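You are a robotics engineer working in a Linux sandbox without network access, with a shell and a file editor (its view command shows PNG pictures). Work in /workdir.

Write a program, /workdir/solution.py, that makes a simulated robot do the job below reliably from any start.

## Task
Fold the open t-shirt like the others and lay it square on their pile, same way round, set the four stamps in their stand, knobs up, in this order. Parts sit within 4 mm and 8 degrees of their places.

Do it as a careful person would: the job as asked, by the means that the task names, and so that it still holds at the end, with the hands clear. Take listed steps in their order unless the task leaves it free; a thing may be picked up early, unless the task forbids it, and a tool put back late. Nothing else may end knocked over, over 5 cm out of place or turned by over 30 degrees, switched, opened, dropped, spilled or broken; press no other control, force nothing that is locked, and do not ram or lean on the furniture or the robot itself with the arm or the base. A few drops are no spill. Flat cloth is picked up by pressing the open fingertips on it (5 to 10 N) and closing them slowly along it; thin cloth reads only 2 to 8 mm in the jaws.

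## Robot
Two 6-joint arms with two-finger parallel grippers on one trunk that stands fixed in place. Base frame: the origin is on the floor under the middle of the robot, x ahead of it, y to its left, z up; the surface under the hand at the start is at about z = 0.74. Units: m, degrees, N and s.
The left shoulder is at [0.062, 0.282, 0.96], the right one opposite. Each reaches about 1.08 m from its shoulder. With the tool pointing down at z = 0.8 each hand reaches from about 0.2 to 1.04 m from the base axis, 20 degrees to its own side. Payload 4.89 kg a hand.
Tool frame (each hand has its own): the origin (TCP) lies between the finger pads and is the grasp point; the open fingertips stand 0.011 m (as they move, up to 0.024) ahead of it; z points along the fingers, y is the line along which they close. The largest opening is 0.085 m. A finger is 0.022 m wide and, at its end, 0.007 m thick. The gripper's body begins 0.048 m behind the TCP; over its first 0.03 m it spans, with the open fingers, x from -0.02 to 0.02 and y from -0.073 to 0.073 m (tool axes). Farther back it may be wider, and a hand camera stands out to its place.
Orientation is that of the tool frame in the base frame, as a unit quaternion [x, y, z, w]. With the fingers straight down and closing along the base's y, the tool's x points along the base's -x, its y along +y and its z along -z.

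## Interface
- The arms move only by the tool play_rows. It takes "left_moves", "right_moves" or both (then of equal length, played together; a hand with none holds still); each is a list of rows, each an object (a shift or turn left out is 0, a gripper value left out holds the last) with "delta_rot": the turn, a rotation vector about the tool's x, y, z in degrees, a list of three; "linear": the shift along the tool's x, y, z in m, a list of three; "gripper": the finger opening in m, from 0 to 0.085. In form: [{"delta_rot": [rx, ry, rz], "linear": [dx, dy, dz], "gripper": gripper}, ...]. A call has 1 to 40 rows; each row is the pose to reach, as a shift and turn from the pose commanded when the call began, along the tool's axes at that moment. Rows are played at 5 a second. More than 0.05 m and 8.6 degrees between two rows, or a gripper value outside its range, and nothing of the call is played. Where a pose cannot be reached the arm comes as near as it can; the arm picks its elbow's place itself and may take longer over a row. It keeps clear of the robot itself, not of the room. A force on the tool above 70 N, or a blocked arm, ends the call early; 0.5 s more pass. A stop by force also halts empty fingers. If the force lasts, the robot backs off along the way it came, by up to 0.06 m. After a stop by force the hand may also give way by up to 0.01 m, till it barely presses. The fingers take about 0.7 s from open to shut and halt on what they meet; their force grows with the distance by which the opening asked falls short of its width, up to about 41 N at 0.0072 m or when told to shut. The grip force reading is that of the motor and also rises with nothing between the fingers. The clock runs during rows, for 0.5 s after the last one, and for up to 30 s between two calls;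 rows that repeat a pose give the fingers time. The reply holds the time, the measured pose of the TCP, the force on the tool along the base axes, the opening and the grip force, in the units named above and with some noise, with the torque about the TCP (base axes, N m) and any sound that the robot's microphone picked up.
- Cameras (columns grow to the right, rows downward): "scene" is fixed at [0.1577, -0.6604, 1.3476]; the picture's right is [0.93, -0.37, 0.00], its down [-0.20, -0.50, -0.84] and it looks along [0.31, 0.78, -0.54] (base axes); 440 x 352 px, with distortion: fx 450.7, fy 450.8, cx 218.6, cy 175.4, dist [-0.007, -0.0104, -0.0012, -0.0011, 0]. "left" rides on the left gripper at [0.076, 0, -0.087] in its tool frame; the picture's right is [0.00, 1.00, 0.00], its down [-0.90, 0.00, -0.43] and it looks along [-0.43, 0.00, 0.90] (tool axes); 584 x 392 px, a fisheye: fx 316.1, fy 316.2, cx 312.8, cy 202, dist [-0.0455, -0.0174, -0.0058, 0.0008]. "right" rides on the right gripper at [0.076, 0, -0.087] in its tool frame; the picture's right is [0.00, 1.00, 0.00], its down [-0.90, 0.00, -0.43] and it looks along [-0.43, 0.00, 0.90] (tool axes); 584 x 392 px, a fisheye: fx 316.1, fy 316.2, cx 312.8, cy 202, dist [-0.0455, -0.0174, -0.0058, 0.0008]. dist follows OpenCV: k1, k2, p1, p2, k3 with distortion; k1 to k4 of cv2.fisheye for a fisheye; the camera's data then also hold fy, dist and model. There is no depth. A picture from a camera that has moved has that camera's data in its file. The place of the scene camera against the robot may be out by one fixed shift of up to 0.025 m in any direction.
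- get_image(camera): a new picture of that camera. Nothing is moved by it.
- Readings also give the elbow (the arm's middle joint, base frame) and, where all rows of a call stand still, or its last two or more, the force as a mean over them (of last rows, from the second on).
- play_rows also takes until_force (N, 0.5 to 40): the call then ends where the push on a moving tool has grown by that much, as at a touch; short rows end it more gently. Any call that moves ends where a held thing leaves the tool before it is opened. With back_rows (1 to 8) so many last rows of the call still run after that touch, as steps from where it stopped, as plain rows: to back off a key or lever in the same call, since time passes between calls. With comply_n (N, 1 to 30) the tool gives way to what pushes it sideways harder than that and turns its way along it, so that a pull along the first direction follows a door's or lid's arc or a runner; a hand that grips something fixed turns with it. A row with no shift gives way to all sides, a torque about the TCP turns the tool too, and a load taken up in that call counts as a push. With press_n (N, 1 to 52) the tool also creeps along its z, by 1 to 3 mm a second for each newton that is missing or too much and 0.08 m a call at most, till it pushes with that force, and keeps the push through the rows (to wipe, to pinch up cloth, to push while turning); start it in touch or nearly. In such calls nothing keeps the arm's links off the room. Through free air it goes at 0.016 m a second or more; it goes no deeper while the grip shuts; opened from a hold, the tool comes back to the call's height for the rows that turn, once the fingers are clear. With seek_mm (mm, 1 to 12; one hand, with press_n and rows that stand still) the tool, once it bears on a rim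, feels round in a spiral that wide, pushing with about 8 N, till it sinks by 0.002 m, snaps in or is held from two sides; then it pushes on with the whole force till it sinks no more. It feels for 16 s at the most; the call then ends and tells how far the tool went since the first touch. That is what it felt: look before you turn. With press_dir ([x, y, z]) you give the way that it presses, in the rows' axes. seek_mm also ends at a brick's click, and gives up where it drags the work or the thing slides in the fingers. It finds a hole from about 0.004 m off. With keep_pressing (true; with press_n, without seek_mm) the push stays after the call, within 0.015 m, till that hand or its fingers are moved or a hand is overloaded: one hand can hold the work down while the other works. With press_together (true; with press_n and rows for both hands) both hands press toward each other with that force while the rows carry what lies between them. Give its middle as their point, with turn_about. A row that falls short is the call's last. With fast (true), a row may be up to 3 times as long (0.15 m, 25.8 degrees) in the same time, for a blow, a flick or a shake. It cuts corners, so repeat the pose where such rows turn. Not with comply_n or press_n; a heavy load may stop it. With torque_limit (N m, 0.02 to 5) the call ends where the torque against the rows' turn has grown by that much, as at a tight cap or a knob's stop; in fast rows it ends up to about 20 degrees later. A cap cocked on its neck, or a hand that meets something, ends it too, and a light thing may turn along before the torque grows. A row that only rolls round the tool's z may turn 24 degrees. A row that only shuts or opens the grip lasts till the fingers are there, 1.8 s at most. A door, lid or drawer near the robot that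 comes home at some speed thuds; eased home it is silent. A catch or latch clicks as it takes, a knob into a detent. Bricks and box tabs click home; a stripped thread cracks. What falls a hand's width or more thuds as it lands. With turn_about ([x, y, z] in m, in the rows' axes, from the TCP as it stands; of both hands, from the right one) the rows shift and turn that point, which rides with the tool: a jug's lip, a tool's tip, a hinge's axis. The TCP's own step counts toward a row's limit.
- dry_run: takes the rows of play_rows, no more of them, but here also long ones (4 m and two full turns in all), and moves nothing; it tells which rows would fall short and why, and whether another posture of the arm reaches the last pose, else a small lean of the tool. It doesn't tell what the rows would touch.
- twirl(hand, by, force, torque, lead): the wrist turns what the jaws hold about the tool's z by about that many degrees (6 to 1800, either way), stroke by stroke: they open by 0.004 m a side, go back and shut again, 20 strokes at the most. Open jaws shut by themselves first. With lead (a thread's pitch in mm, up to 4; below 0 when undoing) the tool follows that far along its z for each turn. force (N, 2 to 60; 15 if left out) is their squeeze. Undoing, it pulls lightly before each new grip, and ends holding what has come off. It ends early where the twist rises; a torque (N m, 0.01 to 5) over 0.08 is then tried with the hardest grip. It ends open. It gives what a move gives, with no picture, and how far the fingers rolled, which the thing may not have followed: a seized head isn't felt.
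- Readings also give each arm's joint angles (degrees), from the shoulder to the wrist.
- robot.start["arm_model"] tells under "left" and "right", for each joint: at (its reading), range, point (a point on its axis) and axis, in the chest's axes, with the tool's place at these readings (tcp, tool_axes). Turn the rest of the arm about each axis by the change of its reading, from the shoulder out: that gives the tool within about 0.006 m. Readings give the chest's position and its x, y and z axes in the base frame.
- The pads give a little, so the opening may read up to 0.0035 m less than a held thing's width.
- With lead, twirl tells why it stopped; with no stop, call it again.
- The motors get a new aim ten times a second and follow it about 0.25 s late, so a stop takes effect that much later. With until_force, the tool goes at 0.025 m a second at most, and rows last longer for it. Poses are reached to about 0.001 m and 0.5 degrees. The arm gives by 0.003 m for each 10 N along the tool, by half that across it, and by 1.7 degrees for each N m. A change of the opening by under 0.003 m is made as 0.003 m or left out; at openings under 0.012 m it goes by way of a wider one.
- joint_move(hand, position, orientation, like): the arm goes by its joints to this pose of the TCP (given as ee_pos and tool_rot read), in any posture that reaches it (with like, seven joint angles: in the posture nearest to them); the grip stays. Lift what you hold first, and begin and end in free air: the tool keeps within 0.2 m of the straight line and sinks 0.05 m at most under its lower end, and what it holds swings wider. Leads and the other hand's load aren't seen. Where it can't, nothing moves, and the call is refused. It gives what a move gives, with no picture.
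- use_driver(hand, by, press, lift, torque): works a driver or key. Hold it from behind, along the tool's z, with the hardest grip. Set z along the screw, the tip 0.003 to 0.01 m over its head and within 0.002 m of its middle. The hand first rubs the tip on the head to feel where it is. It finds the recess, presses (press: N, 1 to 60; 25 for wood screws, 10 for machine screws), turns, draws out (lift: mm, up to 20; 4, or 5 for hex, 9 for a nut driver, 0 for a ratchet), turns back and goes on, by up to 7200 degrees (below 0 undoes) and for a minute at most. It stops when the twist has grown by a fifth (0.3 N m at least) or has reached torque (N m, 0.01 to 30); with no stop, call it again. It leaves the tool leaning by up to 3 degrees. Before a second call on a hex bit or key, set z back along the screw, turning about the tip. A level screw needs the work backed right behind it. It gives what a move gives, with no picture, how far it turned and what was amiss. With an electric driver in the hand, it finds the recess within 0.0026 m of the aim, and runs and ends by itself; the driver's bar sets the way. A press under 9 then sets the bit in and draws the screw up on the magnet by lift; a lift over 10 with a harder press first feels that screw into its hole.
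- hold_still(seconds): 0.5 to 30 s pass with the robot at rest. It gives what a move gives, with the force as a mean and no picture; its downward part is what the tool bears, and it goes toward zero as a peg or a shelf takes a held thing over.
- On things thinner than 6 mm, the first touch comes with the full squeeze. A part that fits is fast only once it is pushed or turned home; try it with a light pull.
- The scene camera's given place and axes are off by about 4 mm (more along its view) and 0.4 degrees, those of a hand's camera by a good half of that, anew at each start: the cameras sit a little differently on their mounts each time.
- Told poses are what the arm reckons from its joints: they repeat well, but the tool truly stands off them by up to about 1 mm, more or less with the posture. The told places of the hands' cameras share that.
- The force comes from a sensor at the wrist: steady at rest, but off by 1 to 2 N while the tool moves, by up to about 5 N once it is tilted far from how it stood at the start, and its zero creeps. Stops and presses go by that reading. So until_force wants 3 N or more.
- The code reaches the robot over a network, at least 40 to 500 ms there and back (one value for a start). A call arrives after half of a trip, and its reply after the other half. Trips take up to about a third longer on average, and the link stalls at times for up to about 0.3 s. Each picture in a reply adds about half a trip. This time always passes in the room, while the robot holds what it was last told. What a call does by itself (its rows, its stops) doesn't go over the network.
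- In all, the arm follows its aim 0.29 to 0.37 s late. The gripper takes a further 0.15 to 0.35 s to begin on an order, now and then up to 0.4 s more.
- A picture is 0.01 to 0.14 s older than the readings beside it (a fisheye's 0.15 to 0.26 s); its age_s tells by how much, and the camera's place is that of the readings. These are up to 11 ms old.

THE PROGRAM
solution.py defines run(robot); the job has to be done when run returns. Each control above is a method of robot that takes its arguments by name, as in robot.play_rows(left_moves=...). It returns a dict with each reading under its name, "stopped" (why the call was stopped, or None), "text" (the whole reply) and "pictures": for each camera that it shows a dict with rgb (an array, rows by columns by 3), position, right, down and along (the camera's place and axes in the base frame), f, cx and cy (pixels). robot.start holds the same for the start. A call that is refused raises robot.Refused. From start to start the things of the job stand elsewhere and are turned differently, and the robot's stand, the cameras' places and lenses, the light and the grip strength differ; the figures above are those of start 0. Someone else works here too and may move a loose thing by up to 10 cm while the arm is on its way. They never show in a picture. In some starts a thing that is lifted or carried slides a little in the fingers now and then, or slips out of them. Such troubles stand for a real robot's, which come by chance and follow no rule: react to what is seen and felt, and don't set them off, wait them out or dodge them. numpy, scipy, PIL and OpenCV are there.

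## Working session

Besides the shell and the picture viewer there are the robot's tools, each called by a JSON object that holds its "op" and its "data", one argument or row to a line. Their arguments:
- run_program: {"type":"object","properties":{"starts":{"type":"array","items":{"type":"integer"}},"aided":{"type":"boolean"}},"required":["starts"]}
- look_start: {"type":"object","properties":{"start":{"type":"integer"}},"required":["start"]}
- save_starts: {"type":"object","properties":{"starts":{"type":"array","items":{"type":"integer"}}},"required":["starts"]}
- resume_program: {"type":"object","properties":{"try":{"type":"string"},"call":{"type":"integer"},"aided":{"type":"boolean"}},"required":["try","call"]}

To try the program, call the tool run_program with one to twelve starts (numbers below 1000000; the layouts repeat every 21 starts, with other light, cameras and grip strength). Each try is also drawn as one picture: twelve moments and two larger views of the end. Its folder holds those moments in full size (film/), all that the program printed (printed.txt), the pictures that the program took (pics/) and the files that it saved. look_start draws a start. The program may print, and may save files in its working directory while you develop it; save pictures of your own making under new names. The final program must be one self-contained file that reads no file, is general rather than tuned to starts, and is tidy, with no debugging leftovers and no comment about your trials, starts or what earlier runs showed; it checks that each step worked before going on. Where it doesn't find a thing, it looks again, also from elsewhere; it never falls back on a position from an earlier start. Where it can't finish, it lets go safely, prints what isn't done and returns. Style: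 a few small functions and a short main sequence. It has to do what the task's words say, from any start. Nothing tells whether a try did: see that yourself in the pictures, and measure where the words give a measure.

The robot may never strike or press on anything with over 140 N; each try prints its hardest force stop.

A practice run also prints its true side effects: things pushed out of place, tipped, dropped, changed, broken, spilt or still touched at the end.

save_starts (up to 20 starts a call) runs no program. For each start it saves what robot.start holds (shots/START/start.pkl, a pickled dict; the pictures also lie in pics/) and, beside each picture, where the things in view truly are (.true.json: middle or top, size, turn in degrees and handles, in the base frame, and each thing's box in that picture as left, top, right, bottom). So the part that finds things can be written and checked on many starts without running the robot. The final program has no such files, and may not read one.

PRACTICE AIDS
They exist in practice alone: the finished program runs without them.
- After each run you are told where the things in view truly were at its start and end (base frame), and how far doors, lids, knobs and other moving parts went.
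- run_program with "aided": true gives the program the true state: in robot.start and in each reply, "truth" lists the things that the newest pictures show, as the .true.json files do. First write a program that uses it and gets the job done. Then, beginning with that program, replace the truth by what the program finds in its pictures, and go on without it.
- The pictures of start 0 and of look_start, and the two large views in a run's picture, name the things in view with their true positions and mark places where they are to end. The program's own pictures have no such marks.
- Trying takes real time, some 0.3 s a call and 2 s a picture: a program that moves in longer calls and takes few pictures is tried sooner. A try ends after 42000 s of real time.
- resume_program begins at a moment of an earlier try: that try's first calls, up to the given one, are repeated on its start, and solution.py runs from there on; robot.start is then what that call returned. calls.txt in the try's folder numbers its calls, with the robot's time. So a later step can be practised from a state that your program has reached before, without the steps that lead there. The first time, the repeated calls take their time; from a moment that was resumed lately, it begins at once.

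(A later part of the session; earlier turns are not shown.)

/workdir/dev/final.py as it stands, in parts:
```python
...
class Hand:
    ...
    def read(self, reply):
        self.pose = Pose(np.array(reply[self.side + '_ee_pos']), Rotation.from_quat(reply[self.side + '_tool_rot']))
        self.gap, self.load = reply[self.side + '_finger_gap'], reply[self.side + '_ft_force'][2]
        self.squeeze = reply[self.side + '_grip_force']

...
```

```bash
cd /workdir && sed -n 450,900p dev/final.py
```

```text
    hand.move([pose] * 4 + shutting, press_n=7, press_dir=pose.rot.inv().apply(-UP).tolist())
    if 0.0026 < hand.gap < 0.015:
        return True
    hand.move([shifted(hand.aim, 0.004 * UP, opening)] * 2)
    return False


def release(hand, opening, way=None):
    """Opens the upper finger more than the lower one and draws both out of the cloth, backward or the given way."""
    _, y, z = hand.aim.rot.as_matrix().T
    opened = shifted(hand.aim, 0.5 * opening * y * y[2], opening)
    retreat = -0.035 * z if way is None else np.r_[way, max(0.004, 0.07 * (-z[2] - 0.5))]
    hand.move([opened] * 3 + [shifted(opened, retreat)], step=0.02)


def fold_in_half(hand, shirt):
    """Brings the hem over to the collar."""
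    back = shirt.heading + 180
    for _ in range(TRIES):
        hem, _ = span(outline(hand, shirt, (-0.1, 0), TABLE + 0.004), ALONG, 0, 0.02)
        if hem > CROSS_FOLD - 0.025:
            return
        held = hem + 0.022
        if pinch(hand, shirt.at((held, 0)), back):
            yaw, stride = yaw_of(hand.aim), 2 * (CROSS_FOLD - held)
            hand.move([in_reach(hand, shirt.at((held + stride * share, 0)), height, yaw, lean * unit(back))
                       for share, height, lean in HEM_ARCH], step=0.03)
            release(hand, 0.03)
    raise Trouble('the hem did not fold over')


def turn_over(hand, xy, lean, height):
    """Carries the pinched cloth in an arch to xy, the fingertips trailing, and lets go."""
    start = hand.aim
    end = in_reach(hand, xy, height, yaw_of(start), lean)
    shares = np.linspace(0, 1, 13)[1:]
    eased = 0.35 * (1 - np.cos(np.pi * shares)) + 0.3 * shares
    hand.move([shifted(between(start, end, e), 0.075 * np.sin(np.pi * s) * UP) for s, e in zip(shares, eased)])
    release(hand, 0.03)


def fold_side(hand, shirt, side, overlap, height):
    """Turns one side in by its sleeve, which is let go this far past the middle line and this high."""
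    for _ in range(TRIES):
        points = outline(hand, shirt, (0.09, 0.12 * side), TABLE + 0.008)
        cuff = points[np.where(points[:, 0] > 0, points[:, 1] * side, 0).argmax()]
        if cuff[1] * side < 0.13:
            return
        if pinch(hand, shirt.at(cuff - (0.015, 0.032 * side)), shirt.heading - 60 * side):
            turn_over(hand, shirt.at((0.095, -overlap * side)), 58 * unit(shirt.heading + 90 * side), height)
    raise Trouble('a sleeve did not fold in')


# ---------------------------------------------------------------- laying it on the pile

# A grip on a folded edge: lean and opening of the fingers, and the lower fingertip's depth past the edge and
# height over the ground: as it comes down, before the fingers shut, and once they are shut.
Bite = namedtuple('Bite', 'lean opening down before shut')
DEEP_BITE = Bite(58, 0.075, (-0.008, 0.001), (0.045, 0.001), (0.06, 0.016))
THIN_BITE = Bite(25, 0.06, (-0.012, 0.006), (-0.008, 0.005), (0.01, 0.009))
THICK_BITE = Bite(25, 0.065, (-0.012, 0.014), (-0.008, 0.013), (0.008, 0.015))
# The jaws read at least this much when the top sleeve is between them.
WITH_SLEEVE = 0.0075
# The way of a stroke over that sleeve: depth past the edge and height.
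STROKE = [(-0.01, 0.085), (0.095, 0.085), (0.095, 0.032), (0.015, 0.032), (0, 0.05)]
HANG = 0.12
LAID_WIDTH = 0.147
DRAW_BACK = 0.06
# The way down on to the pile: distance from its end and height, both in hanging lengths, and lean of the fingers.
LAY_DOWN = [(-1.6, 1.1, 0), (-1.15, 1.1, 0), (-0.72, 0.88, 5), (-0.35, 0.62, 12), (-0.1, 0.3, 25), (0, 0.03, 50)]
# The way of a tug: share of the distance, lift, and lean of the fingers.
TUG = [(0.1, 0.015, 42), (0.4, 0.02, 48), (0.8, 0.013, 54), (1, -0.003, 56)]
PATS = [(u, v * way) for u, way in ((0.03, 1), (-0.026, -1), (-0.062, 1)) for v in (-0.072, -0.024, 0.024, 0.072)]


def find_pile(hands, shirt, guesses):
    return locate(hands, PILE, guesses, lambda places: np.linalg.norm(places - shirt.origin, axis=-1) > 0.3)


def survey_pile(hand, rough):
    """The pile's frame, heading from its printed end to its collar, and its height, which is found by touch."""
    picture = look(hand, rough.origin)
    over = in_reach(hand, rough.origin, 0.12, azimuth(rough.origin - hand.base))._replace(grip=0)
    hand.travel(over)
    hand.settle()
    if hand.move([shifted(over, -0.115 * UP)], until_force=3):
        raise Trouble('the pile was not felt')
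    height = hand.pose.pos[2] - 0.023 + 0.0008 * hand.load - TABLE

    def dye_behind(heading):
        spots = rough.origin - 0.05 * unit(heading) + grid(0.04, 0.002)
        return blue_dye(*colours(picture, spots, TABLE + height)).mean()

    headings = min(rough.heading + np.arange(0, 360, 90), key=dye_behind) + np.arange(-8, 8.1, 0.5)
    _, pile = match(picture, PILE._replace(z=TABLE + height - 0.007), rough.origin, 0.025, headings, 0.0015)
    return pile, height


def grip_edge(hand, edge, inward, ground, bite):
    """Pushes one finger against a folded edge, along inward, while the other comes down on it; tells if it holds."""
    yaw = closing_yaw(hand, edge, azimuth(inward))
    rot = in_reach(hand, edge - 0.012 * inward, ground, yaw, bite.lean * inward, inward).rot
    _, y, z = rot.as_matrix().T
    y = y * np.sign(y[:2] @ inward)

    def lower_tip_at(place, opening):
        ahead = np.sqrt(0.057 ** 2 - (opening / 2 - 0.007) ** 2) - 0.033
        tip = np.r_[edge + place[0] * inward, TABLE + ground + place[1] + 0.007 * abs(y[2])]
        return Pose(tip - ahead * z + opening / 2 * y, rot, opening)

    down = lower_tip_at(bite.down, bite.opening)
    hand.travel(shifted(down, 0.03 * UP), clear=ground + 0.1)
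    hand.go([shifted(down, 0.01 * UP), down])
    hand.move([lower_tip_at(bite.before, bite.opening)], step=0.01)
    shutting = np.linspace((*bite.before, bite.opening), (*bite.shut, 0), 9)[1:]
    hand.move([lower_tip_at(stage[:2], stage[2]) for stage in [*shutting, shutting[-1], shutting[-1]]])
    if holds(hand):
        return True
    release(hand, 0.04, -0.02 * inward)
    return False


def edge_pose(hand, xy, height, yaw, lean, out):
    """The held edge at xy, the fingertips trailing by lean, with room to draw them back along out."""
    room = DRAW_BACK * out
    return shifted(in_reach(hand, xy + room, height, yaw, -lean * out, out, 0.004), np.r_[-room, 0])


def smooth_sleeve(hand, edge, inward):
    """Puts the held edge back and strokes the cuff on top toward it."""
    hand.move([shifted(hand.aim, np.r_[-0.035 * inward, -0.005])], step=0.015)
    release(hand, 0.04, -0.03 * inward)
    stroke = [tips_at(edge + depth * inward, height, hand.aim.rot)._replace(grip=0) for depth, height in STROKE]
    hand.move(stroke, step=0.02)


def lift_packet(hand, shirt, side):
    """Takes the folded shirt by one side, along with the sleeve that lies on top, and stands it up on the other."""
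    inward = unit(shirt.heading - 90 * side)
    for attempt in range(TRIES):
        points = outline(hand, shirt, (0.1, 0), TABLE + 0.015)
        middle = (span(points, ALONG, 0, 0.02)[0] + points[:, 0].max()) / 2 + 0.005
        reach = np.median([max(side * span(points, ACROSS, middle + off, 0.01)) for off in (-0.04, 0, 0.04)])
        edge = shirt.at((middle, side * reach))
        if not grip_edge(hand, edge, inward, 0, DEEP_BITE):
            continue
        if hand.gap < WITH_SLEEVE and attempt < 2:
            smooth_sleeve(hand, edge, inward)
            continue
        yaw, hinge = yaw_of(hand.aim), edge + (DEEP_BITE.shut[0] + HANG) * inward
        arc = [in_reach(hand, hinge - HANG * unit(angle)[0] * inward, 0.015 + HANG * unit(angle)[1], yaw,
                        DEEP_BITE.lean * (1 - angle / 90) * inward, inward) for angle in (20, 45, 70, 90)]
        if hand.move(arc, step=0.03) and holds(hand):
            return
        release(hand, 0.04)
    raise Trouble('the folded t-shirt could not be picked up')


def lay_on_pile(hand, shirt, pile, height, side):
    """Turns the packet over like a page on to the pile, well short of its far side."""
    lift_packet(hand, shirt, -side)
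    yaw = yaw_of(hand.aim) + pile.heading - shirt.heading
    out, end = unit(pile.heading + 90 * side), pile.at((0.01, -0.012 * side))
    poses = [edge_pose(hand, end + along * HANG * out, height + 0.012 + up * HANG, yaw, lean, out)
             for along, up, lean in LAY_DOWN]
    if not (hand.move(poses[:2], step=0.03) and holds(hand)):
        raise Trouble('the t-shirt did not get to the pile')
    hand.settle()
    hand.move(poses[2:], step=0.03)
    release(hand, 0.04, DRAW_BACK * out)


def tug(hand, pile, height, side, bite, start, end):
    """Takes that side's edge at start, or farther in if it is not there, and draws it to end."""
    out = unit(pile.heading + 90 * side)
    start, end = pile.at(np.multiply([start, end], (1, side)))
    for edge in (start - depth * out for depth in (0, 0.018, 0.036)):
        if grip_edge(hand, edge, -out, height, bite):
            tips, yaw = edge - bite.shut[0] * out, yaw_of(hand.aim)
            hand.move([edge_pose(hand, tips + share * (end - edge), height + bite.shut[1] + lift, yaw, lean, out)
                       for share, lift, lean in TUG], step=0.015)
            release(hand, 0.04, DRAW_BACK * out)
            return
    raise Trouble('the t-shirt could not be drawn square')


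def draw_square(hand, pile, height):
    """Draws the edge that falls short on by both ends, the other partly following, till both lie alike."""
    for widest, slack in ((LAID_WIDTH, 0.012), (np.inf, 0.017), (np.inf, 0.026)):
        edges = span(outline(hand, pile, (0, 0), TABLE + height + 0.02), ACROSS, 0, 0.06)
        side = -np.sign(edges.sum())
        near, far = sorted(side * edges)
        far = min(far, near + widest)
        pull = -(near + far) / 1.58
        if near < -0.18:
            raise Trouble('a sleeve hangs off the pile')
        if near + far > -slack:
            return
        tug(hand, pile, height, side, THIN_BITE, (0.06, far - 0.008), (0.068, far - 0.008 + pull))
        tug(hand, pile, height, side, THICK_BITE, (-0.05, far - 0.006 + 0.65 * pull), (-0.05, far - 0.002 + pull))


def pat_flat(hand, pile, height):
    """Presses the open fingertips on the shirt, spot by spot."""
    yaw = closing_yaw(hand, pile.origin, pile.heading)
    spots = [in_reach(hand, pile.at(uv), height + 0.055, yaw)._replace(grip=0.06) for uv in PATS]
    hand.travel(spots[0], clear=height + 0.1)
    for spot in spots:
        hand.move([shifted(spot, -depth * UP) for depth in (0, 0.038, 0.053, 0.053)])
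        hand.move([spot])


def check_square(hand, pile, height):
    points = outline(hand, pile, (0, 0), TABLE + height + 0.012)
    if np.any(abs(points) > HALF_PILE + 0.025):
        raise Trouble('the t-shirt sticks out over the pile')


def fold_shirt(hands):
    shirt = locate(hands, SHIRT, [glimpse(hands[0].robot, SHIRT)])
    pile = find_pile(hands, shirt, shirt.at([(0, -0.4), (0, 0.4)]))
    hand, side = take(hands, pile.origin), np.sign(shirt.local(pile.origin)[1])
    shirt = locate([hand], SHIRT, [shirt.origin])
    fold_in_half(hand, shirt)
    fold_side(hand, shirt, -side, overlap=0.03, height=0.035)
    fold_side(hand, shirt, side, overlap=0.053, height=0.04)
    pile, height = survey_pile(hand, find_pile([hand], shirt, [pile.origin]))
    lay_on_pile(hand, shirt, pile, height, side)
    draw_square(hand, pile, height)
    pat_flat(hand, pile, height)
    check_square(hand, pile, height)


# ---------------------------------------------------------------- the stamps

NUDGES = [np.zeros(2)] + [0.0015 * ring * unit(angle) for ring in (1, 2) for angle in range(0, 360, 60 // ring)]


def pinpoint(hand, thing, xy, bias, turns=(0, 50, -50, 90, -90, 120, -120, 150, -150)):
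    """The middle of a stamp or hole (None if it is not there) and the yaw of this close look from right above."""
    ahead = azimuth(xy - hand.base)
    for turn in turns:
        rot = orient(ahead + turn, unit(ahead) * max(0, abs(turn) - 90) * 0.45)
        pose = Pose(np.r_[xy - rot.apply(CAMERA - (0.006, 0, 0))[:2], KNOB_TOP + 0.065], rot)
        if hand.reaches(pose):
            hand.travel(pose, clear=0.11)
            centre = rim_centre(hand.picture(), thing, xy)
            return (None if centre is None else centre - Frame((0, 0), ahead + turn).at(bias)), ahead + turn
    return None, None


def camera_bias(hand, stand):
    """How far the camera's mounting puts close looks off: one hole, seen from two sides, has to agree."""
    for hole in stand.at(HOLES[[1, 2, 0, 3]]):
        looks = [pinpoint(hand, HOLE, hole, np.zeros(2), side * np.array([70, 90, 40, 120])) for side in (1, -1)]
        (first, yaw1), (second, yaw2) = looks
        if first is not None and second is not None:
            return np.linalg.solve((Frame((0, 0), yaw1).axes - Frame((0, 0), yaw2).axes).T, first - second)
    raise Trouble('the holes of the stand were not made out')


def off_stand(stand, places):
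    return np.linalg.norm(np.maximum(abs(stand.local(places)) - HALF_STAND, 0), axis=-1)


def covered(picture, place):
    red, green, _ = colours(picture, place + grid(0.014, 0.002), STAND_TOP + 0.01)
    return np.percentile(red - green, 85) > 0.13


def clear_of(taken, places):
    return np.all([np.linalg.norm(places - place, axis=-1) > 0.035 for place in taken], axis=0)


def stamp_spots(picture, stand, margin, taken, least):
    """Places that look like a stamp, within the margin round the stand and off the taken ones; the likeliest first."""
    for _ in HOLES:
        score, frame = find(picture, STAMP_AFAR, stand.origin, HALF_STAND[0] + margin,
                            lambda places: (off_stand(stand, places) < margin) & clear_of(taken, places))
        if score < least * STAMP.score:
            return
        taken = [*taken, frame.origin]
        yield frame.origin


def stamp_sightings(hand, stand, seated):
    """Where loose stamps seem to be: at the stand, which the hand has in view, round it, and seen from elsewhere."""
    overview, sides = hand.view, stand.at([(0, 0.18), (0, -0.18)])
    yield from stamp_spots(overview, stand, 0.025, seated, 0.6)
    yield from stamp_spots(overview, stand, 0.38, seated, 0.7)
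    for least in (0.7, 0.55):
        for _, picture in views([hand], [*sides, stand.origin]):
            yield from stamp_spots(picture, stand, 0.38, seated, least)


def fallen_stamp(picture, around):
    """The frame of a stamp on its side, from the white band round its foot toward its knob; None if there is none."""
    score, band = match(picture, BAND, around, 0.03, range(0, BAND.turn, 4), 0.001)

    def wood(frame):
        return brown(*colours(picture, frame.at(grid(0.006, 0.002) + (0.021, 0)), BAND.z)).mean()

    stamp = max(band, Frame(band.origin, band.heading + 180), key=wood)
    if score > BAND.score and wood(stamp) > 0:
        return stamp


def next_stamp(hand, stand, seated, bias):
    """The frame and the stance of a stamp that is not at one of the seated places."""
    for spot in stamp_sightings(hand, stand, seated):
        centre, _ = pinpoint(hand, STAMP, spot, bias)
        if centre is not None and off_stand(stand, centre) > 0.02:
            return Frame(centre, 0), 'upright'
        centre = rim_centre(hand.view, STAMP._replace(z=KNOB_TOP), spot)
        if centre is not None and off_stand(stand, centre) > 0.02:
            return Frame(centre, azimuth(centre - hand.base) + 90), 'upturned'
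        fallen = fallen_stamp(hand.view, spot)
        if fallen:
            return fallen, 'fallen'
        score, perched = find(hand.view, STAMP, spot, 0.02)
        if score > 0.65 * STAMP.score and off_stand(stand, perched.origin) < 0.03 and clear_of(seated, perched.origin):
            return perched, 'perched'
    raise Trouble('a stamp was not found')


def grip_stamp(hand, pose, width):
    """Comes down on the pose with open fingers and shuts them; tells if they hold something of that width."""
    hand.travel(shifted(pose, 0.04 * UP, width + 0.034), clear=0.11)
    hand.settle()
    if hand.move([pose], until_force=8) and hand.move([shifted(pose, 0, 0)]) and abs(hand.gap - width) < 0.005:
        return True
    let_go(hand)
    return False


def put_down(hand, spot, lean=0):
    """Stands the held stamp on the table, the fingers leaning outward, or sideways where the arm lacks room."""
    yaw = azimuth(spot - hand.base) + 90 * (lean > 0 and np.linalg.norm(spot - hand.base) < EASY_REACH)
    hand.travel(in_reach(hand, spot, 0.05, yaw, lean * unit(yaw)), clear=0.13)
    set_down(hand)


def roomiest(spots, stand):
    """The spot that keeps best off both the stand and the table's edge."""
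    return min(spots, key=lambda spot: abs(np.linalg.norm(spot - stand.origin) - 0.15))


def stand_up(hand, stand, stamp, stance, spot):
    """Stands a perched or fallen stamp on the table at the spot; an upturned one it lays on its side there."""
    ahead = azimuth(stamp.origin - hand.base)
    if stance == 'perched':
        lean, width = 0, KNOB_WIDTH
        pose = in_reach(hand, stamp.origin, 0.035, closing_yaw(hand, stamp.origin, stand.heading + 90))
    else:
        lean, width, yaw = 38, 2 * STAMP_RADIUS, ahead + np.clip(wrap(stamp.heading - ahead), -160, 160)
        height = 0.022 if stance == 'upturned' or off_stand(stand, stamp.origin) < 0.005 else 0.008
        pose = in_reach(hand, stamp.at((-0.004, 0)), height, yaw, -lean * unit(stamp.heading))
    if grip_stamp(hand, pose, width):
        put_down(hand, spot, lean)


def lower_stamp(hand, hold, hole):
    """Lowers the held stamp till it bears; on the rim it lifts and tries close by. Tells if it got to the floor."""
    turn = spin(azimuth(hole - hand.base) - yaw_of(hold))
    down = Pose(turn.apply(hold.pos) + np.r_[hole, HOLE_FLOOR], turn * hold.rot)
    hand.travel(shifted(down, 0.022 * UP), clear=0.11)
    for nudge in NUDGES:
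        hand.settle()
        hand.go([shifted(down, np.r_[nudge, 0.016])])
        hand.move([shifted(down, np.r_[nudge, -0.003])], until_force=8)
        if hand.pose.pos[2] - down.pos[2] < 0.004 or not holds(hand):
            return holds(hand)
        hand.go([shifted(hand.aim, 0.005 * UP)])
    return False


def seat_stamp(hand, centre, hole, bias):
    """Brings an upright stamp to the hole, or back if it does not go in; tells if it was felt to sit."""
    tips = in_reach(hand, centre, 0.023, azimuth(centre - hand.base))
    if not grip_stamp(hand, shifted(tips, tips.rot.apply([0, 0, 0.012]) * (1, 1, 0)), KNOB_WIDTH):
        return False
    offset, closing = hand.pose.pos - np.r_[centre, TABLE], unit(yaw_of(hand.pose) + 90)
    hold = Pose(offset - np.r_[closing * (offset[:2] @ closing), 0], hand.pose.rot)
    hole, _ = pinpoint(hand, HOLE, hole, bias)
    if hole is not None and lower_stamp(hand, hold, hole):
        let_go(hand)
        return True
    put_down(hand, centre)
    return False


def set_stamps(hands):
    stand = locate(hands, STAND, [glimpse(hands[0].robot, STAND)])
    hand = take(hands, stand.origin)
    bias, seated, cleared = camera_bias(hand, stand), np.zeros(len(HOLES), bool), []
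    for _ in range(TRIES * len(HOLES)):
        found = locate([hand], STAND, [stand.origin])
        stand = Frame(found.origin, stand.heading + wrap(2 * (found.heading - stand.heading)) / 2)
        holes = stand.at(HOLES)
        seated &= [covered(hand.view, hole) for hole in holes]
        cleared = [spot for spot in cleared if not covered(hand.view, spot)]
        if seated.all():
            return
        stamp, stance = next_stamp(hand, stand, holes[seated], bias)
        try:
            if stance == 'upright':
                cleared.append(stamp.origin)
                seated[seated.argmin()] = seat_stamp(hand, stamp.origin, holes[seated.argmin()], bias)
            else:
                stand_up(hand, stand, stamp, stance, roomiest(cleared or [stamp.origin], stand))
        except Trouble:
            set_down(hand)
    raise Trouble('the stand is not full')


# ---------------------------------------------------------------- the job

def run(robot):
    hands = [Hand(robot, 'left'), Hand(robot, 'right')]
    for job, step in (('folding the t-shirt on to its pile', fold_shirt),
                      ('setting the stamps in their stand', set_stamps),
                      ('moving the hands clear', park_all)):
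        try:
            step(hands)
        except (Trouble, robot.Refused) as trouble:
            print(f'Not done: {job}; {trouble}.')
            for hand in hands:
                set_down(hand)
```

View /workdir/out/m.png

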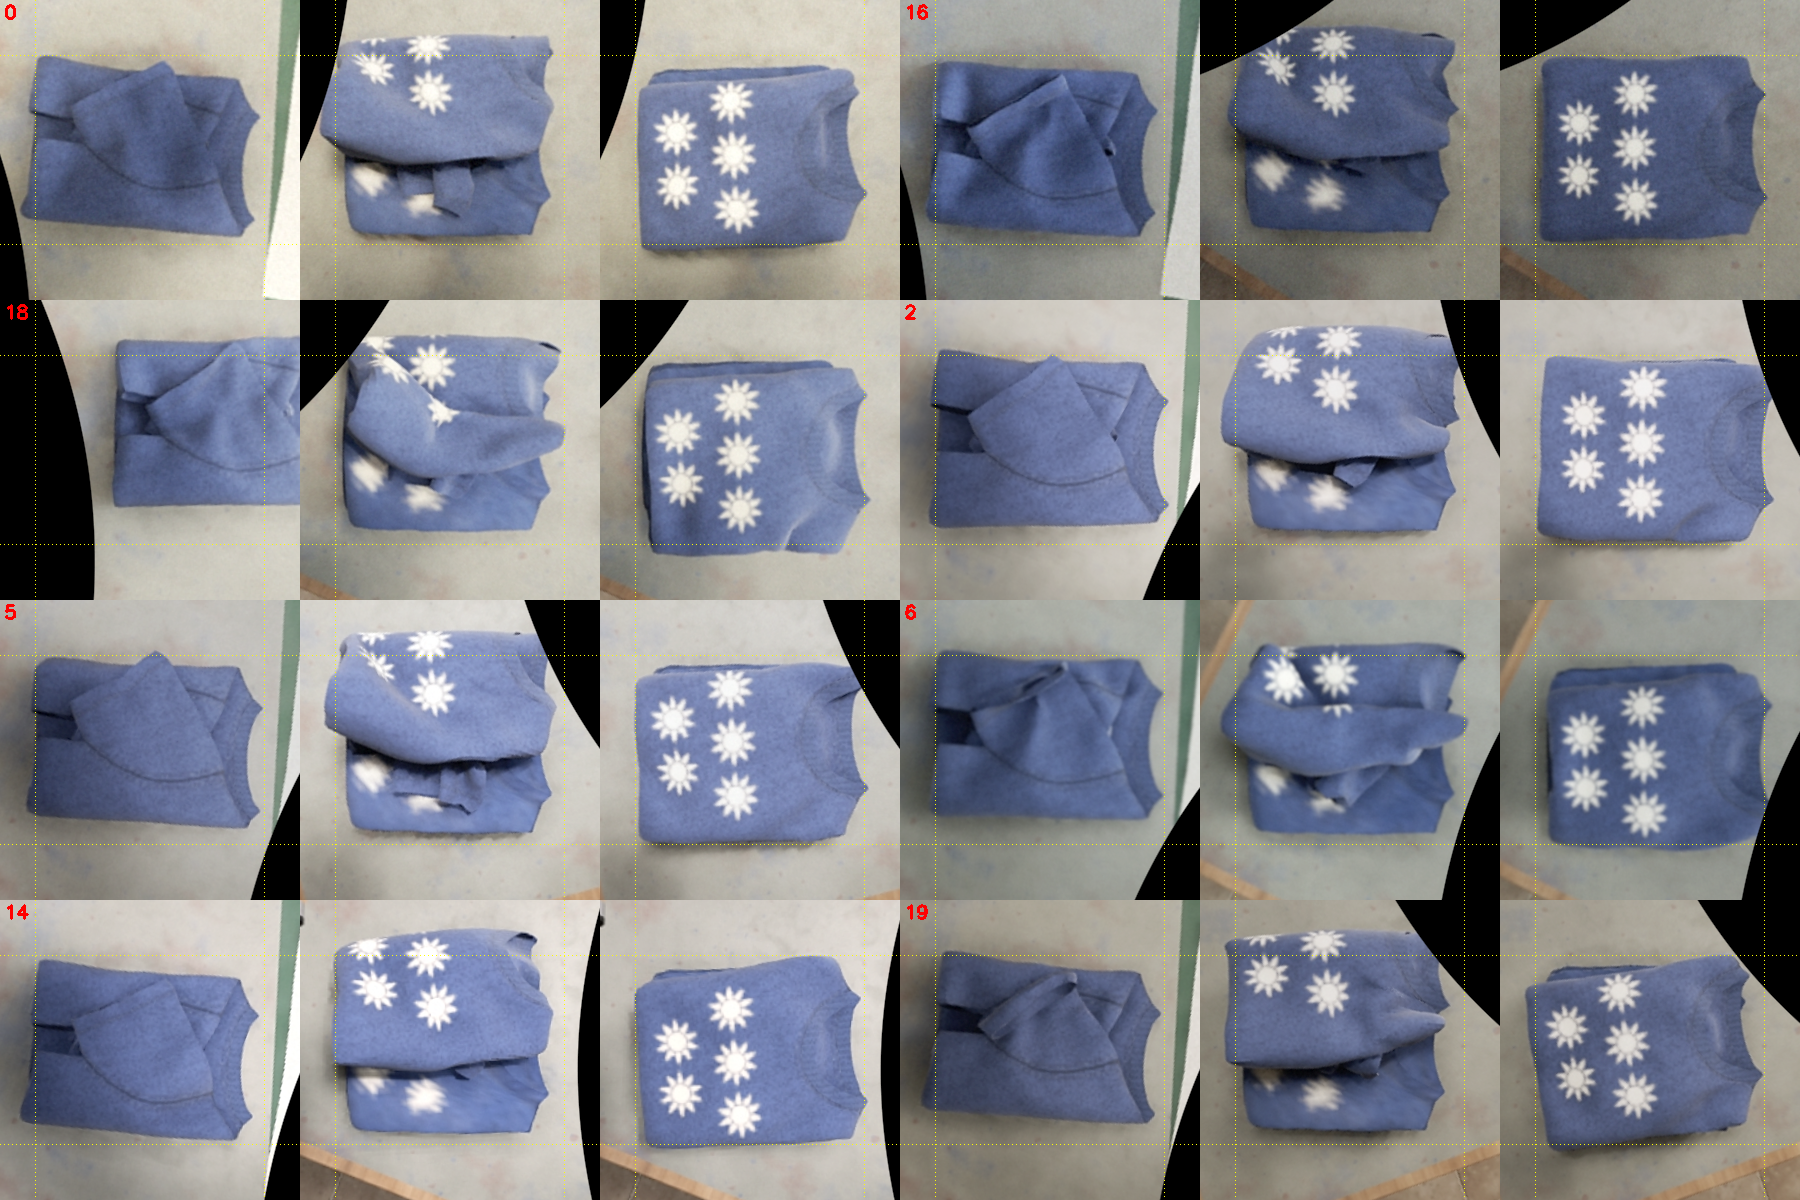

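```bash
cd /workdir && cp dev/final.py solution.py && cp dev/final.py dev/final_046.py && python3 -c "import ast;ast.parse(open('solution.py').read())"
```

```text
(no output)
```

```bash
cd /workdir && cmp dev/final.py solution.py && echo same
```

```text
same
```

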